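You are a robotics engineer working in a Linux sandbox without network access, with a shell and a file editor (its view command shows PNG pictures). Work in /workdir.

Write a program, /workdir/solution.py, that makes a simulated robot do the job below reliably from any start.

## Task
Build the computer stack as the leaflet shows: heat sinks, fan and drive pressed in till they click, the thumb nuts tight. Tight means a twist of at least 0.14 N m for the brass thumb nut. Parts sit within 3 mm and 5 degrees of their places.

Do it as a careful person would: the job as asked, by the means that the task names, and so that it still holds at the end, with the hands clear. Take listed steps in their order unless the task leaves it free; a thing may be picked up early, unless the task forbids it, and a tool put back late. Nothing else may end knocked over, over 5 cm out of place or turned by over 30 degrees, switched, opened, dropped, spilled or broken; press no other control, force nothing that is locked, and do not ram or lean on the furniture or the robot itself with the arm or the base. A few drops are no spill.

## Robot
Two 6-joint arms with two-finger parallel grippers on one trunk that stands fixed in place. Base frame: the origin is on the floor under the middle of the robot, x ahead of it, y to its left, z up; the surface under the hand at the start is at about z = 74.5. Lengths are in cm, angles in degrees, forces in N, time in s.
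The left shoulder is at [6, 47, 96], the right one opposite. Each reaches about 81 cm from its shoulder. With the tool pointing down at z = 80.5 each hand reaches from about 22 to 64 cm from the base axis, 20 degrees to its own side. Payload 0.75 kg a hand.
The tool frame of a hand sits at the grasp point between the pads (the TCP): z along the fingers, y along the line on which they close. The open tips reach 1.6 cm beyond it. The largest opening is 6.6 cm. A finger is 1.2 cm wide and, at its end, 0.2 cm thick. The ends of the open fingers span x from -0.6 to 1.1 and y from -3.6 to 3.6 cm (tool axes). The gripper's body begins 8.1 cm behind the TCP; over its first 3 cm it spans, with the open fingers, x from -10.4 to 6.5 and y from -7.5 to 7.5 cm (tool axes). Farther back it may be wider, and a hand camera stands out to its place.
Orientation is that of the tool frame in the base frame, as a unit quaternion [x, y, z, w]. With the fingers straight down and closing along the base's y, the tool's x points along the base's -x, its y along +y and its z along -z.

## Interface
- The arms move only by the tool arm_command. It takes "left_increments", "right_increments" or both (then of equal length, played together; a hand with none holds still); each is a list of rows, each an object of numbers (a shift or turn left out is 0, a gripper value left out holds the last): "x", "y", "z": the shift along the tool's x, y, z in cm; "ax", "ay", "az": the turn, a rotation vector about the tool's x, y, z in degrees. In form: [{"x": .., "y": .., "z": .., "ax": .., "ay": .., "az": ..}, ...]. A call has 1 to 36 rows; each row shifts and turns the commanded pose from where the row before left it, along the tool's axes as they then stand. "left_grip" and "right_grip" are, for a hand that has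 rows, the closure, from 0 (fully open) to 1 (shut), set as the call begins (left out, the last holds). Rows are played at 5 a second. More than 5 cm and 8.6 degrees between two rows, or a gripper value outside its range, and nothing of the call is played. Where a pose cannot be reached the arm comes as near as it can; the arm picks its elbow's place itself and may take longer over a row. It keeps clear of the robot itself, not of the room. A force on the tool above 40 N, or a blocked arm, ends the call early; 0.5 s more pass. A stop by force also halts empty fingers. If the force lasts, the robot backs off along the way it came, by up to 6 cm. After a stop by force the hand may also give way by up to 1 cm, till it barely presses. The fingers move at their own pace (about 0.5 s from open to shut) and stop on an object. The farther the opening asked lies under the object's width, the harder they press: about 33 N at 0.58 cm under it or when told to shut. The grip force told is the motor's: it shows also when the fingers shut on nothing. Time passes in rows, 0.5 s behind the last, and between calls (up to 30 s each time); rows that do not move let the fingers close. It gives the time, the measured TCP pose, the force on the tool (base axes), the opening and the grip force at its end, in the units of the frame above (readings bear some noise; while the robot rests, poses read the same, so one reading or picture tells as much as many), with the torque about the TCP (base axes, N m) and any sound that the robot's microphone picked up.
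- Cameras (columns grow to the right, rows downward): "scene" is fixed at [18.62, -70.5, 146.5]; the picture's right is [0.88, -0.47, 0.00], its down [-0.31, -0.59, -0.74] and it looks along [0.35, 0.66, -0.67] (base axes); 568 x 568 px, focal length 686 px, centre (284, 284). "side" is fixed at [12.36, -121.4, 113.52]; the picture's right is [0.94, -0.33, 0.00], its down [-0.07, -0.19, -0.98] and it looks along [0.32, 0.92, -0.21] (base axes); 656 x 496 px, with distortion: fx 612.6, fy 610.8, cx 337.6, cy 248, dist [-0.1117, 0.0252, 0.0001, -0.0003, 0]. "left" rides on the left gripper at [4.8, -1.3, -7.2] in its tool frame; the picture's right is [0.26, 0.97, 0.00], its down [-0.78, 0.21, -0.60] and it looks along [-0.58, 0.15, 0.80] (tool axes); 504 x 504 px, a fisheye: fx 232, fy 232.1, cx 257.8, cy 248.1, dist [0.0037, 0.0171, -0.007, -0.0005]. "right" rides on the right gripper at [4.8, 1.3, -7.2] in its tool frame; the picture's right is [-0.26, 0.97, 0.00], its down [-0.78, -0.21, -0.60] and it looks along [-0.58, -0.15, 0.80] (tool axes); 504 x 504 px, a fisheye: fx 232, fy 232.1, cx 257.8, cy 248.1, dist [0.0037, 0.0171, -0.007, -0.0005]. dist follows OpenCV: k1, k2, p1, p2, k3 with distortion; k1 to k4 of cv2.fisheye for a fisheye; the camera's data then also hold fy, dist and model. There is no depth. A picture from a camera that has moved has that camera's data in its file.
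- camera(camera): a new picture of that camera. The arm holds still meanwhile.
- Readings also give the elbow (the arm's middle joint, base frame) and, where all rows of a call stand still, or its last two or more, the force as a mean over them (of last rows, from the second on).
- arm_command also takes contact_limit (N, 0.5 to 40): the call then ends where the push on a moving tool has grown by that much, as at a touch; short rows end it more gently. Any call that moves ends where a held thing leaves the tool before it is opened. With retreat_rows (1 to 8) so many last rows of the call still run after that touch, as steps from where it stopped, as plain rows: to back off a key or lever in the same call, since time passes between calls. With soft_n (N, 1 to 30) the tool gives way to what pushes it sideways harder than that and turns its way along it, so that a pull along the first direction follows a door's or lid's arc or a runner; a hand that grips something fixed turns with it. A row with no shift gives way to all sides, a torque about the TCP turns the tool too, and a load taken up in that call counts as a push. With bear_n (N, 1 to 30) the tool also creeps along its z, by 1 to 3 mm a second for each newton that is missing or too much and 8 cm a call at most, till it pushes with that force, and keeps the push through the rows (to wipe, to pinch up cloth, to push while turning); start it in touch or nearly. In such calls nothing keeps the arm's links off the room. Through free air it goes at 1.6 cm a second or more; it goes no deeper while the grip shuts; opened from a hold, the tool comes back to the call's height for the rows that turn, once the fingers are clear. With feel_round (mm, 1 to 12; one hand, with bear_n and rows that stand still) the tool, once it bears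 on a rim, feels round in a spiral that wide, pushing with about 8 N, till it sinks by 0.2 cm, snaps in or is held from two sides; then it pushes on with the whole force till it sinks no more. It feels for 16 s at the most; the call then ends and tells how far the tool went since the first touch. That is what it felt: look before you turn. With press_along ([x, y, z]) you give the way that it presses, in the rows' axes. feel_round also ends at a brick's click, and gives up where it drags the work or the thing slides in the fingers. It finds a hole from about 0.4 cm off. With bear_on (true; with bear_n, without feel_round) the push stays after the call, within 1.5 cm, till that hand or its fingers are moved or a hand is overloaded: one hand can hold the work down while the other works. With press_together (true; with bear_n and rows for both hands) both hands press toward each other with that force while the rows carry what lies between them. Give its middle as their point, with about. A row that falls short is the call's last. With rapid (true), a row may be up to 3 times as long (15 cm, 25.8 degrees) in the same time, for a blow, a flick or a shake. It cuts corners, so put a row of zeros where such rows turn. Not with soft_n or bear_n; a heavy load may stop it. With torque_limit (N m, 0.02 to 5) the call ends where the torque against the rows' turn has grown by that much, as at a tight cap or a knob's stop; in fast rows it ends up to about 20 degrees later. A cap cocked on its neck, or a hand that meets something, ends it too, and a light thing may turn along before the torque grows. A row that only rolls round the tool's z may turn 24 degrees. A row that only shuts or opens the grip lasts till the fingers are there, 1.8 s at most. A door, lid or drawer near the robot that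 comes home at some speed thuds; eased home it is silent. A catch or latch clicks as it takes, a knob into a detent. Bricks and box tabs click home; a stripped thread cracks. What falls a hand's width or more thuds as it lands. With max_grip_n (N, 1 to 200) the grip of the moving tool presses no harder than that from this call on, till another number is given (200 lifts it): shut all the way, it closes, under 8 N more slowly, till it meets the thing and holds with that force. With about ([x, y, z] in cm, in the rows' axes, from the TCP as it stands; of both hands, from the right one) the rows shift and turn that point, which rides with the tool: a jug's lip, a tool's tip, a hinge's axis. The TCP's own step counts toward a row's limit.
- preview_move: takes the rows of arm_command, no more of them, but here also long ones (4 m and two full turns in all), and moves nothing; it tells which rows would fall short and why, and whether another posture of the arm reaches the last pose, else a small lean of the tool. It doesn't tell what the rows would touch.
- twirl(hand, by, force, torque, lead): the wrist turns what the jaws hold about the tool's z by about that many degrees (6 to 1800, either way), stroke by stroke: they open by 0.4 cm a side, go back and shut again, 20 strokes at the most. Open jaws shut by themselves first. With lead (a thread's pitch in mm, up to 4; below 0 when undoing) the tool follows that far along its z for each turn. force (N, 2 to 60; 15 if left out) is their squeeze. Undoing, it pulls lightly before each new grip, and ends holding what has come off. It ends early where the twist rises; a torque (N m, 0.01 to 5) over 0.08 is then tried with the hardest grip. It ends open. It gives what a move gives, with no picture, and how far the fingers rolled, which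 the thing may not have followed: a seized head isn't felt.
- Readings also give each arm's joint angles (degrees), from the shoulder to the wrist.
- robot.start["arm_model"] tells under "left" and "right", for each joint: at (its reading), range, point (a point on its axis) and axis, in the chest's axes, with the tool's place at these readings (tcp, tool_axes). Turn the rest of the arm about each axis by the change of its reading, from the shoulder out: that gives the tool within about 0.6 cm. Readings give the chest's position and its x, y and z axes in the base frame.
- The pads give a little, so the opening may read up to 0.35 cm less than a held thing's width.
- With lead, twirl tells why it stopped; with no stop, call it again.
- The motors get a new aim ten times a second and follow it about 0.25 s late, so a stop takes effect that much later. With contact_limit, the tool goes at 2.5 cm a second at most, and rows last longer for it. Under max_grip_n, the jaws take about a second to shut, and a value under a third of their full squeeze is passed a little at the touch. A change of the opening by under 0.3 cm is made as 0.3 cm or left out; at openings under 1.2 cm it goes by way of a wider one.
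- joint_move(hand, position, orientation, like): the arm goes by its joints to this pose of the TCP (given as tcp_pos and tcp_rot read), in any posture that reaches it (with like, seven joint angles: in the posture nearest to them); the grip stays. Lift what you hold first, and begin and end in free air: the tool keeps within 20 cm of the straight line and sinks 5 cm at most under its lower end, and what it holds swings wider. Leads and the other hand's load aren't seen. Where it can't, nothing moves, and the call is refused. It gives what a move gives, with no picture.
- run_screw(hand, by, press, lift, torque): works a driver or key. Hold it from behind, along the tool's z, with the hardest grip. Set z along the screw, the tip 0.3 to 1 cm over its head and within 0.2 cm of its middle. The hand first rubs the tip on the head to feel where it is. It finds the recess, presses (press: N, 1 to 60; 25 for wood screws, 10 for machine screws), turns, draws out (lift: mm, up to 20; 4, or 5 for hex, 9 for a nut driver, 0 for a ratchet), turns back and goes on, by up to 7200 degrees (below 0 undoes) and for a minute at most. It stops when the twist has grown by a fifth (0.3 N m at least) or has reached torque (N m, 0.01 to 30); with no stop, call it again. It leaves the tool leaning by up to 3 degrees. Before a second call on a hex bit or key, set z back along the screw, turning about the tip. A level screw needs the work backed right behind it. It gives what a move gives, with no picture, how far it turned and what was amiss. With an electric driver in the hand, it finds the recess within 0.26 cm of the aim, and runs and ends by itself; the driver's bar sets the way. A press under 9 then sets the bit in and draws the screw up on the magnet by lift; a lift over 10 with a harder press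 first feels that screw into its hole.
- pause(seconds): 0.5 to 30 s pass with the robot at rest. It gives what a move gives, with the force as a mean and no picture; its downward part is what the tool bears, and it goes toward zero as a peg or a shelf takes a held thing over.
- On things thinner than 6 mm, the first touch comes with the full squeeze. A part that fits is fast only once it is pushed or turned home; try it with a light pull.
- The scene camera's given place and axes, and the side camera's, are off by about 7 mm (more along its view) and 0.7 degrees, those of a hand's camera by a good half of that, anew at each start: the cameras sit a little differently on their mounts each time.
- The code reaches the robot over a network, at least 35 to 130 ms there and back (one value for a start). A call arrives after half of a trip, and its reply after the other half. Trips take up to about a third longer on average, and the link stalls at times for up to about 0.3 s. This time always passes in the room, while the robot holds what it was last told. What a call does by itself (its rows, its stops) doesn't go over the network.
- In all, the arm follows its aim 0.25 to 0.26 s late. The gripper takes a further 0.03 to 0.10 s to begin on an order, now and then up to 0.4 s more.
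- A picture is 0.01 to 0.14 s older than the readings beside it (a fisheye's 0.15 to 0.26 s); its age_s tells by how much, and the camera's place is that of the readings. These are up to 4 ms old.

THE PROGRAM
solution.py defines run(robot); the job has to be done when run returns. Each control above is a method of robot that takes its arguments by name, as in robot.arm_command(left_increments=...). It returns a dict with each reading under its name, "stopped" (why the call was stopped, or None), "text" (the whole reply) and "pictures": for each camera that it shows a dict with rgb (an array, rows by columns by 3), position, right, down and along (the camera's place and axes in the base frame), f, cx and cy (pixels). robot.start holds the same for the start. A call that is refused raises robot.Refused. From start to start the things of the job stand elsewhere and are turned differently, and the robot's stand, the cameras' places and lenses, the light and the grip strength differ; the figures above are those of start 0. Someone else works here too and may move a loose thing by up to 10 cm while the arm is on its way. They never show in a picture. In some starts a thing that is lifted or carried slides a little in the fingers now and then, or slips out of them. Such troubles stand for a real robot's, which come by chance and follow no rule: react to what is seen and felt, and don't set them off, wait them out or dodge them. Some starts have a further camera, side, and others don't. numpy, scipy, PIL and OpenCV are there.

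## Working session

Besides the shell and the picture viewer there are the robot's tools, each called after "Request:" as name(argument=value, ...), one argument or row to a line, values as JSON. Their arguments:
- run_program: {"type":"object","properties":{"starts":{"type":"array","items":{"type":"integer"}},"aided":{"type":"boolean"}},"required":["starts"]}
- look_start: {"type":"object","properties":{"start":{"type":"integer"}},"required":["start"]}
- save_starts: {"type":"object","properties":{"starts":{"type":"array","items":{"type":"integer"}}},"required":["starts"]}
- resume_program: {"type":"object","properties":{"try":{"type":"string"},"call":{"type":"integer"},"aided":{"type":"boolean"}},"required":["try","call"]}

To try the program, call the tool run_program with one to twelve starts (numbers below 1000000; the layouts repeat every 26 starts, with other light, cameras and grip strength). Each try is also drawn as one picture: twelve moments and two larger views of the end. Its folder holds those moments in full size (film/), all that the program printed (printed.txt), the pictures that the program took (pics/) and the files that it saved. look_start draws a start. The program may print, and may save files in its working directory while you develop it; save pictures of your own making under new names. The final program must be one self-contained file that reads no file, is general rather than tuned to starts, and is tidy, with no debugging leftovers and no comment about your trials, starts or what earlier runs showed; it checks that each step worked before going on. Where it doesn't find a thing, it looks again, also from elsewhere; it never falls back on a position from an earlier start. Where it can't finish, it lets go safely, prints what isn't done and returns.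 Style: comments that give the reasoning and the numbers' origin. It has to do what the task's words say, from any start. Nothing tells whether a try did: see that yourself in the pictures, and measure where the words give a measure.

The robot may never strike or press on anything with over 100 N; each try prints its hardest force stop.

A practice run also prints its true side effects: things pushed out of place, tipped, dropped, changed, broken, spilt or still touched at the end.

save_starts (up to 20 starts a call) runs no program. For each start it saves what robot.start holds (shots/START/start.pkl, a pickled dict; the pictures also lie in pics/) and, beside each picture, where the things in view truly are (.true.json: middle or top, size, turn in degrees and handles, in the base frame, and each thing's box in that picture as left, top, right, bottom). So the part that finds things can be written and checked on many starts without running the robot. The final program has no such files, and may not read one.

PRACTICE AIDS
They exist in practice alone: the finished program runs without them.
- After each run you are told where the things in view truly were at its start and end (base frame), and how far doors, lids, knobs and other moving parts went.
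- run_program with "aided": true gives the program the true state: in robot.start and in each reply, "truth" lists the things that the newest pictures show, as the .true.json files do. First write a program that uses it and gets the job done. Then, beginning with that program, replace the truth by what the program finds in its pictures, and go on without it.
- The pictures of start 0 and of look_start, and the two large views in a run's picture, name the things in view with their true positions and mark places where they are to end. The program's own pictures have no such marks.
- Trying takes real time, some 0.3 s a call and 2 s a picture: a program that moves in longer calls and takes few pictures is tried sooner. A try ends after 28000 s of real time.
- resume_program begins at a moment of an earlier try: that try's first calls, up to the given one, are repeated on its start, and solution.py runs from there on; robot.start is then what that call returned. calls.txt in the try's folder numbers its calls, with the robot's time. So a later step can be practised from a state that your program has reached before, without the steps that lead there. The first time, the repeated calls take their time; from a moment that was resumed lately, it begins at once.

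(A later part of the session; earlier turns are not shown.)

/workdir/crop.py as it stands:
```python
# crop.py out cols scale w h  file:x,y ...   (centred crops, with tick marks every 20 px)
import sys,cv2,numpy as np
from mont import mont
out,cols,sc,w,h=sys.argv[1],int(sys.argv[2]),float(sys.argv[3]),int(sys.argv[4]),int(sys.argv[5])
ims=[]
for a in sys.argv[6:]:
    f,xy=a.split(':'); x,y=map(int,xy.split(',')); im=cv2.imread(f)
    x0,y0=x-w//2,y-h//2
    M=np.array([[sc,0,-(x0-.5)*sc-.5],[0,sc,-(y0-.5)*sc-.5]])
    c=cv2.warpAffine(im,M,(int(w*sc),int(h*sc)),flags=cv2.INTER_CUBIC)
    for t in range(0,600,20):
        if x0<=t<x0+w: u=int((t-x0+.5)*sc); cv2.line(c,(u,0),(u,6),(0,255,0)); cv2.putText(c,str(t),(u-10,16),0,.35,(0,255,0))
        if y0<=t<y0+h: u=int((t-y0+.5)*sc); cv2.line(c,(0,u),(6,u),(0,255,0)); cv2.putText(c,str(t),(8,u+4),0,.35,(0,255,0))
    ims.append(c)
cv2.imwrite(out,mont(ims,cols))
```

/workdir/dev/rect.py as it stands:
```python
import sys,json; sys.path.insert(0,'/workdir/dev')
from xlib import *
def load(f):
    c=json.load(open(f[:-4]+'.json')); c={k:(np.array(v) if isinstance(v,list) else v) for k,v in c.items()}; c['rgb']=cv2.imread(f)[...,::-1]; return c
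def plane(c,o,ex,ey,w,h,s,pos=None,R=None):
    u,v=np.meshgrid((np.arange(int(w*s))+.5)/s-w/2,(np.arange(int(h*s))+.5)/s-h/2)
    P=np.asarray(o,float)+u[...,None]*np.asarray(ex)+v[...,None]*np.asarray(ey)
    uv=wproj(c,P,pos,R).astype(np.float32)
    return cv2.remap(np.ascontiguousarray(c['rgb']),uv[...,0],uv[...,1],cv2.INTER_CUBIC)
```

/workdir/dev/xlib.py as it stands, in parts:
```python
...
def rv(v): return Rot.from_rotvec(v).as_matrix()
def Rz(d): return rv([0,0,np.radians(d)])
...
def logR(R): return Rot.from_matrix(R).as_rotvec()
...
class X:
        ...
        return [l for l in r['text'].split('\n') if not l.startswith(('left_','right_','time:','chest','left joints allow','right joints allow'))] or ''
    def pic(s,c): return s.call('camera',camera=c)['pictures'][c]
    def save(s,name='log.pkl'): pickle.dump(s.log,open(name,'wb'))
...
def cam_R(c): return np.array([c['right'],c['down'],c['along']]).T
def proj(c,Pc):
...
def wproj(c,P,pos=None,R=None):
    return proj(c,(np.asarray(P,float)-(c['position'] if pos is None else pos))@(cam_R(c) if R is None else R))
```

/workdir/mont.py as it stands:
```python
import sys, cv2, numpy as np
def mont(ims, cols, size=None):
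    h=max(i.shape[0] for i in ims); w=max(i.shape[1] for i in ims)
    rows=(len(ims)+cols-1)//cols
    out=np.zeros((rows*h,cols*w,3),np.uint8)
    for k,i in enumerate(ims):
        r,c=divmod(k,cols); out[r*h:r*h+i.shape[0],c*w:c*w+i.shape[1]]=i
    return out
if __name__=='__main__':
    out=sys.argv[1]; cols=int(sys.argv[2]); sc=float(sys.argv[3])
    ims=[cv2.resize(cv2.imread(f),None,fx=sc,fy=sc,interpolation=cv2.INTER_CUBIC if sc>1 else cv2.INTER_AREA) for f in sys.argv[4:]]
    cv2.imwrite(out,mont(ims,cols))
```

Request:
run_program(
  starts=[10],
  aided=true,
)

```text
start 10: the program ran to its end; ended at 20 s after 14 calls; force stops 0; side effects: none; picture: runs/008_start10/film.png
truly, at the start (base frame, cm): stack frame middle [47.1, 28.7, 78.2], turned -91.0 degrees; main board middle [30.2, 37.9, 75.4], turned 162.0 degrees; add-on board middle [38.1, 50.8, 76.2], turned -79.0 degrees; vented top panel middle [47.2, 52.5, 75.8], turned -79.0 degrees; long spacer middle [35.7, 2.8, 76.6], turned 52.0 degrees; short spacer middle [51.6, -8.5, 75.6], turned 142.0 degrees; long spacer middle [58.3, -8.1, 76.0], turned 48.0 degrees; short spacer middle [26.5, 18.4, 75.6], turned -18.0 degrees; long spacer middle [27.0, 1.8, 76.0], turned -85.0 degrees; short spacer middle [30.8, 18.7, 75.6], turned 74.0 degrees; long spacer middle [50.5, 16.4, 76.0], turned -23.0 degrees; short spacer middle [59.1, 4.6, 75.6], turned -146.0 degrees; large heat sink middle [59.1, 24.5, 75.3], turned 32.0 degrees; small heat sink middle [59.0, -2.7, 75.2], turned 150.0 degrees; small fan middle [38.9, 20.1, 75.1], turned -97.0 degrees; finned drive middle [38.2, 31.0, 75.1], turned 8.0 degrees
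truly, at the end (base frame, cm): stack frame middle [46.7, 22.5, 78.2], turned -96.0 degrees; main board middle [30.2, 37.9, 75.4], turned 162.0 degrees; add-on board middle [38.1, 50.8, 76.2], turned -79.0 degrees; vented top panel middle [47.2, 52.5, 75.8], turned -79.0 degrees; long spacer middle [35.7, 2.8, 76.6], turned 52.0 degrees; short spacer middle [51.6, -8.5, 75.6], turned 142.0 degrees; long spacer middle [58.3, -8.1, 76.0], turned 48.0 degrees; short spacer middle [26.5, 18.4, 75.6], turned -18.0 degrees; long spacer middle [27.0, 1.8, 76.0], turned -85.0 degrees; short spacer middle [30.8, 18.7, 75.6], turned 74.0 degrees; long spacer middle [50.9, 14.8, 76.0], turned -4.0 degrees; short spacer middle [59.1, 4.6, 75.6], turned -146.0 degrees; large heat sink middle [59.1, 24.5, 75.3], turned 32.0 degrees; small heat sink middle [59.0, -2.7, 75.2], turned 150.0 degrees; small fan middle [38.9, 20.1, 75.1], turned -97.0 degrees; finned drive middle [38.2, 31.0, 75.1], turned 8.0 degrees
go right t=2.5 cmd [ 25 -30 100] err [0.05 0.23 0.09] rot [ 0.57 -0.23 -0.11] F [4.3, 4.8, 1.9] w 6.6 0.1  
go left t=5.9 cmd [48 38 80] err [-0.27  0.01 -0.25] rot [ 0.08  0.57 -0.16] F [0.9, 0.0, 3.0] w 0.0 26.0  
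go left t=7.8 cmd [48.   38.   76.75] err [-0.21  0.01 -0.31] rot [-0.    0.49 -0.16] F [1.0, -0.4, 3.6] w 0.0 26.1  
go left t=10.1 cmd [48.  36.  76.6] err [-0.5   0.86 -0.53] rot [0.16 1.13 0.65] F [-9.2, 4.8, 3.9] w 0.0 25.3  
go left t=11.9 cmd [48.  34.  76.6] err [ 0.04  1.92 -0.31] rot [0.24 0.57 2.27] F [-5.0, 7.3, 3.9] w 0.0 25.5  
go left t=13.7 cmd [48.  32.  76.6] err [ 0.32  2.95 -0.29] rot [0.81 0.65 2.59] F [-7.6, 11.9, 9.1] w 0.0 25.4  
go left t=15.6 cmd [48.  30.  76.6] err [ 0.12  1.89 -0.31] rot [0.57 0.73 1.3 ] F [-8.6, 8.7, 6.5] w 0.0 25.5  
go left t=17.4 cmd [48.  28.  76.6] err [ 0.3   2.29 -0.29] rot [0.89 0.57 1.78] F [-7.4, 11.1, 6.8] w 0.0 26.0  
go left t=18.3 cmd [48.  29.5 78. ] err [-0.33  0.84 -1.5 ] rot [0.89 1.38 1.13] F [10.2, -1.5, -6.8] w 0.0 25.6  
go left t=20.0 cmd [48.  29.5 92. ] err [-0.36  0.1  -1.84] rot [ 0.97  2.11 -0.  ] F [1.3, -0.2, -4.8] w 0.0 25.3
```

```bash
cd /workdir
python3 - <<'E'
import sys; sys.path.insert(0,'/workdir/dev')
from xlib import *
seen={}
for run in('005_start15','008_start10'):
  L=pickle.load(open(f'runs/{run}/log.pkl','rb'))
  for n,kw,r,c in L:
    for t in r.get('truth',[]):
        seen.setdefault(t['name'],t)
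  print([len(r.get('truth',[])) for n,kw,r,c in L if n=='camera'])
for k,t in seen.items(): print(t)
E
```

```text
[16, 16, 16, 16, 16, 16, 16, 16, 16, 16, 16, 16, 16, 16, 16, 16, 16, 16, 16, 16, 16, 16, 16, 16, 16, 16, 16, 16, 16, 16, 16]
[16, 16, 16]
{'name': 'stack frame', 'centre': [50.9, 26.3, 78.2], 'size': [15.0, 8.4, 7.4], 'yaw': 103.0, 'tilt': 0, 'foot_top_z': [74.5, 81.9]}
{'name': 'main board', 'centre': [39.4, 29.8, 75.4], 'size': [8.8, 5.8, 1.7], 'yaw': 94.0, 'tilt': 0, 'foot_top_z': [74.5, 76.2]}
{'name': 'add-on board', 'centre': [52.6, 43.8, 76.2], 'size': [12.8, 5.9, 1.0], 'yaw': -80.0, 'tilt': 0, 'foot_top_z': [75.7, 76.7]}
{'name': 'vented top panel', 'centre': [61.7, 45.4, 75.8], 'size': [12.8, 5.9, 0.3], 'yaw': -80.0, 'tilt': 0, 'foot_top_z': [75.7, 76.0]}
{'name': 'long spacer', 'centre': [38.5, -9.7, 76.0], 'size': [1.4, 1.4, 3.0], 'yaw': 46.0, 'tilt': 0, 'foot_top_z': [74.5, 77.5]}
{'name': 'short spacer', 'centre': [59.8, 7.1, 75.6], 'size': [1.4, 1.4, 2.2], 'yaw': -91.0, 'tilt': 0, 'foot_top_z': [74.5, 76.7]}
{'name': 'large heat sink', 'centre': [53.5, 11.4, 75.3], 'size': [2.6, 2.6, 1.6], 'yaw': -40.0, 'tilt': 0, 'foot_top_z': [74.5, 76.1]}
{'name': 'small heat sink', 'centre': [42.4, 3.5, 75.2], 'size': [1.4, 1.4, 1.4], 'yaw': 40.0, 'tilt': 0, 'foot_top_z': [74.5, 75.9]}
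{'name': 'small fan', 'centre': [36.9, 6.6, 75.1], 'size': [4.0, 4.0, 1.2], 'yaw': 135.0, 'tilt': 0, 'foot_top_z': [74.5, 75.7]}
{'name': 'finned drive', 'centre': [30.1, 26.6, 75.1], 'size': [2.2, 4.2, 1.2], 'yaw': -74.0, 'tilt': 0, 'foot_top_z': [74.5, 75.7]}
```

```bash
cd /workdir; cat > dev/pnp0.py <<'E'
import sys,glob; sys.path.insert(0,'/workdir/dev'); sys.path.insert(0,'/workdir')
from rect import *
from mont import mont
from scipy.optimize import least_squares
from scipy import ndimage as ni
def rrect(a,b,r,z,n=12):
    P=[];N=[]
    for s in(-1,1):
        for t in np.linspace(-a+r+.2,a-r-.2,2*n): P.append([t,s*b,z]);N.append([0,s,0])
        for t in np.linspace(-b+r+.2,b-r-.2,n): P.append([s*a,t,z]);N.append([s,0,0])
    return np.array(P),np.array(N,float)
def fit_outline(c,t,a,b,z,pol,chan):
    # object pose in camera from the outline alone
    Ro=Rz(t['yaw']); po=np.array([t['centre'][0],t['centre'][1],t['foot_top_z'][0]])
    R=cam_R(c).T@Ro; p=cam_R(c).T@(po-c['position'])
    g=ni.gaussian_filter(c['rgb'].astype(float)@np.array(chan,float),.8)
    P,N=rrect(a,b,.4,z)
    def pr(v,P): return proj(c,(P@(rv(v[:3])@R).T+p)+v[3:])
    v=np.zeros(6); best=None
    uv=pr(v,P); T=np.cross(N,[0,0,1.]); t2=pr(v,P+.01*T)-uv; n=np.c_[-t2[:,1],t2[:,0]]; n/=np.linalg.norm(n,axis=1)[:,None]; n*=np.sign(((pr(v,P+.01*N)-uv)*n).sum(1))[:,None]
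    smp=lambda q: ni.map_coordinates(g,[q[...,1],q[...,0]],order=1)
    for dx in np.arange(-1.5,1.5,.07):
        for dy in np.arange(-1.5,1.5,.07):
            q=pr(np.r_[0,0,0,dx,dy,0],P); s=np.clip(pol*(smp(q-2*n)-smp(q+2*n)),-20,20).sum()
            if best is None or s>best[0]: best=(s,dx,dy)
    v[3:5]=best[1:]
    for k in(7,5,3,2,2):
        uv=pr(v,P); o=np.arange(-k,k+.01,.25); pf=pol*(smp(uv[:,None]+n[:,None]*(o[None,:,None]-.7))-smp(uv[:,None]+n[:,None]*(o[None,:,None]+.7)))
        i=pf.argmax(1); ok=pf.max(1)>3; m=uv+n*o[i][:,None]
        v=least_squares(lambda w: np.r_[((pr(w,P)-m)*n).sum(1)[ok],w[:3]*8],v,loss='cauchy',f_scale=.5).x
    R=rv(v[:3])@R; p=p+v[3:]
    return R,p,np.degrees(v[:3])
def grid(im,w,h,s):
    im=np.ascontiguousarray(im[...,::-1])
    for t in range(-int(w/2),int(w/2)+1):
        u=int((t+w/2)*s); cv2.line(im,(u,0),(u,8),(0,255,0)); cv2.putText(im,str(t),(u-5,20),0,.4,(0,255,0))
        for t2 in range(-int(h/2),int(h/2)+1): cv2.circle(im,(u,int((h/2-t2)*s)),1,(0,0,255),-1)
    for t in range(-int(h/2),int(h/2)+1): cv2.putText(im,str(t),(2,int((h/2-t)*s)+4),0,.4,(0,255,0))
    return im
if __name__=='__main__':
    L=pickle.load(open('runs/005_start15/log.pkl','rb')); C=[r['pictures']['left'] for n,kw,r,c in L if n=='camera']
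    tr={t['name']:t for t in L[0][2]['truth']}
    ims=[]
    for i,nm,a,b,z,pol,chan in((3,'stack frame',7.5,4.2,1,1,[.33]*3),(13,'main board',4.4,2.8,.2,-1,[.33]*3),(21,'add-on board',6.4,2.95,.2,1,[.5,-1,.5]),(25,'vented top panel',6.4,2.95,.3,1,[.33]*3)):
        R,p,d=fit_outline(C[i],tr[nm],a,b,z,pol,chan); print(nm,d)
        ims.append(grid(plane(C[i],[0,0,z],[1,0,0],[0,-1,0],16,9.6,60,-R.T@p,R.T),16,9.6,60))
    cv2.imwrite('v/a.png',mont(ims,2))
E
python3 dev/pnp0.py
```

```text
stack frame [ 9.17 -1.75  4.26]
main board [ 11.   -10.23   1.36]
add-on board [-0.34 -0.46  5.72]
vented top panel [-1.23 -0.08  5.56]
```

View /workdir/v/a.png

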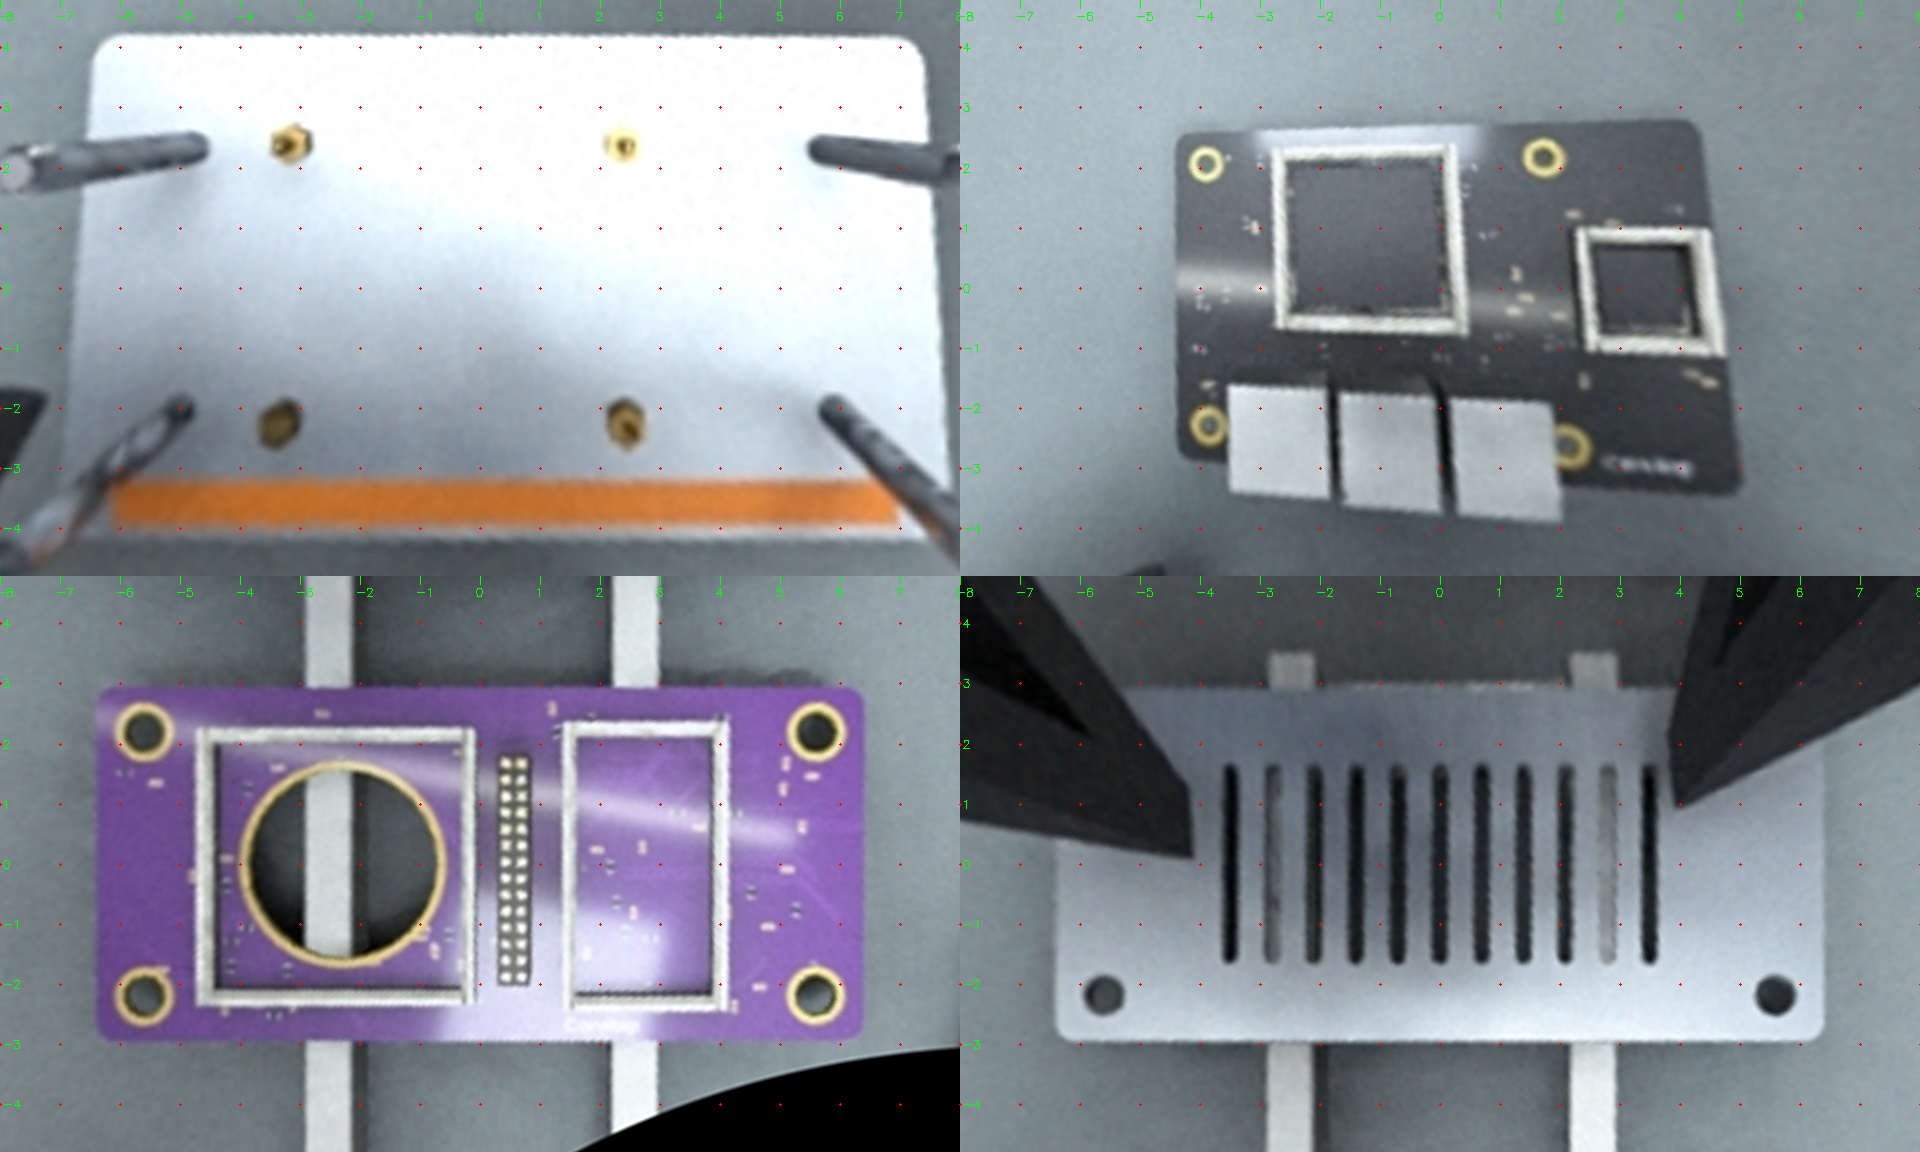

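```bash
cd /workdir; g=($(ls runs/006_start10/pics/*left.png)); python3 - ${g[1]} ${g[3]} ${g[5]} <<'E'
import sys,cv2,numpy as np
for i,f in enumerate(sys.argv[1:]):
    im=cv2.imread(f).astype(float); cv2.imwrite(f'v/g{i}.png',np.clip(255*(im/140)**.7,0,255).astype(np.uint8))
E
python3 crop.py v/a.png 1 2.6 504 340 v/g0.png:252,330 v/g1.png:252,330
```

```text
(no output)
```

View /workdir/v/a.png

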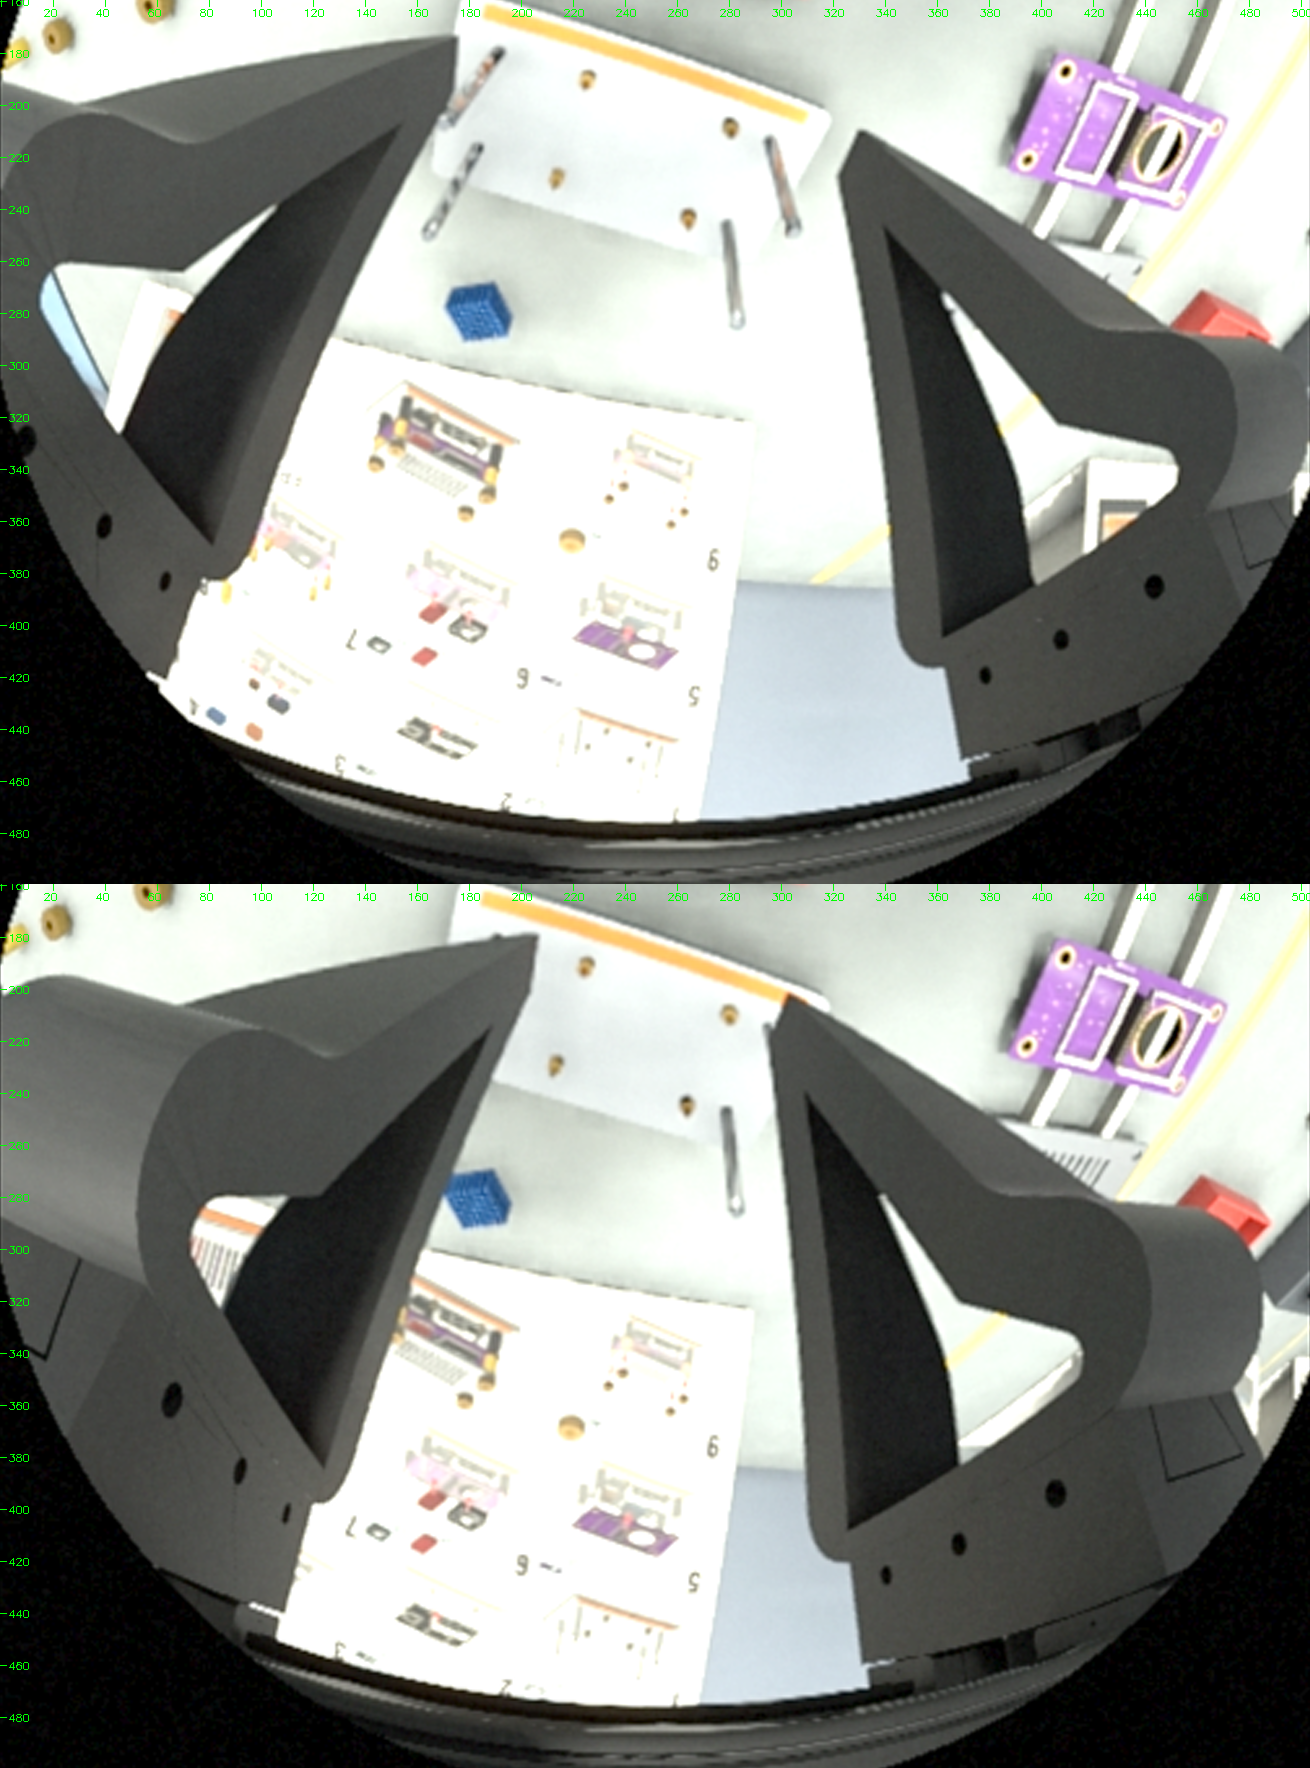

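```bash
cd /workdir; python3 - <<'E'
import sys; sys.path.insert(0,'/workdir/dev')
from xlib import *
from scipy.optimize import least_squares
d=pickle.load(open('shots/10/start.pkl','rb')); c=d['pictures']['left']
# mean nominal mount over starts
for h in('right','left'):
    ps=[];Rs=[]
    for s in range(26):
        e=pickle.load(open(f'shots/{s}/start.pkl','rb')); R=Rot.from_quat(e[h+'_tcp_rot']).as_matrix(); k=e['pictures'][h]
        ps.append(R.T@(k['position']-e[h+'_tcp_pos'])); Rs.append(R.T@cam_R(k))
    pm=np.mean(ps,0); Rm=Rot.from_matrix(Rs).mean().as_matrix(); print(h,pm.round(3).tolist(),np.std(ps,0),Rm.T.round(4).tolist(),np.degrees(np.std([logR(Rm.T@r) for r in Rs],0)))
Lf={'a':[(175.3,173.7),(206.4,178.7)],'b':[(174.5,190.3),(203.7,198.7)],'c':[(153.3,207.2),(188.3,213.7)],'d':[(81.4,368.7),(124.9,383.7)],'e':[(69.9,263.7),(123.3,279.1)],'f':[(39.5,361.4),(91.4,384.9)],'g':[(63,383),(109.5,401.4)],'h':[(78.3,382.2),(119.5,397.2)],'i':[(72.6,214.1),(125.7,225.7)]}
Rf={'a':[(330.7,209.1),(302.6,201)],'b':[(321.8,227.2),(296,219.5)],'c':[(339.5,245.3),(309.5,239.1)],'d':[(362.2,404.5),(325.7,407.6)],'e':[(406.4,322.2),(367.6,319.5)],'f':[(407.6,405.3),(368.3,413)],'g':[(378.3,419.1),(340.3,425.3)]}
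for sg,F in((-1,Lf),(1,Rf)):
    for k,uv in F.items():
        f=lambda P: np.concatenate([wproj(c,P+[0,sg*w/2,0],pm,Rm)-u for w,u in zip((6.6,4.0),uv)])
        r=least_squares(f,np.zeros(3)); print(sg,k,r.x,r.fun)
E
python3 crop.py v/a.png 4 3 160 200 shots/1/pics/000_scene.png:270,120 shots/0/pics/000_side.png:245,130 shots/10/pics/000_scene.png:360,230 shots/22/pics/000_scene.png:240,100
```

```text
right [4.82, 1.274, -7.245] [0.05 0.04 0.05] [[-0.2565, 0.9665, 0.0003], [-0.7759, -0.2057, -0.5964], [-0.5764, -0.1532, 0.8027]] [0.08 0.06 0.07]
left [4.838, -1.286, -7.255] [0.07 0.06 0.02] [[0.2564, 0.9666, -0.0003], [-0.7759, 0.2056, -0.5964], [-0.5764, 0.1531, 0.8027]] [0.06 0.06 0.06]
-1 a [ 1.37 -0.48  1.42] [ 0.09 -0.51 -0.1   0.5 ]
-1 b [ 0.55 -0.45  1.43] [-0.24  1.22  0.25 -1.2 ]
-1 c [ 0.72 -0.66 -0.41] [ 0.06 -0.3  -0.06  0.3 ]
-1 d [-1.26 -1.12 -5.66] [ 0.05 -0.12 -0.04  0.12]
-1 e [ 1.54 -1.01 -4.53] [ 0.01 -0.03 -0.01  0.03]
-1 f [ 0.39 -1.25 -6.33] [-0.04  0.08  0.03 -0.07]
-1 g [-0.83 -1.22 -6.32] [ 0.03 -0.07 -0.02  0.07]
-1 h [-1.75 -1.3  -5.96] [ 0.01 -0.02 -0.01  0.02]
-1 i [ 2.34 -1.14 -3.95] [ 0.01 -0.07 -0.01  0.06]
1 a [ 1.5  -0.51  1.26] [ 0. -0. -0.  0.]
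1 b [ 0.38 -0.35  1.66] [ 0.13 -0.48 -0.12  0.47]
1 c [ 0.71 -0.19 -0.22] [-0.14  0.55  0.13 -0.53]
1 d [-1.16  0.27 -5.68] [-0.01 -0.08  0.    0.07]
1 e [ 1.63  0.05 -4.54] [-0.01  0.1   0.01 -0.09]
1 f [ 0.53  0.31 -6.35] [ 0.    0.01 -0.   -0.01]
1 g [-0.68  0.34 -6.33] [ 0.02  0.12 -0.01 -0.11]
```

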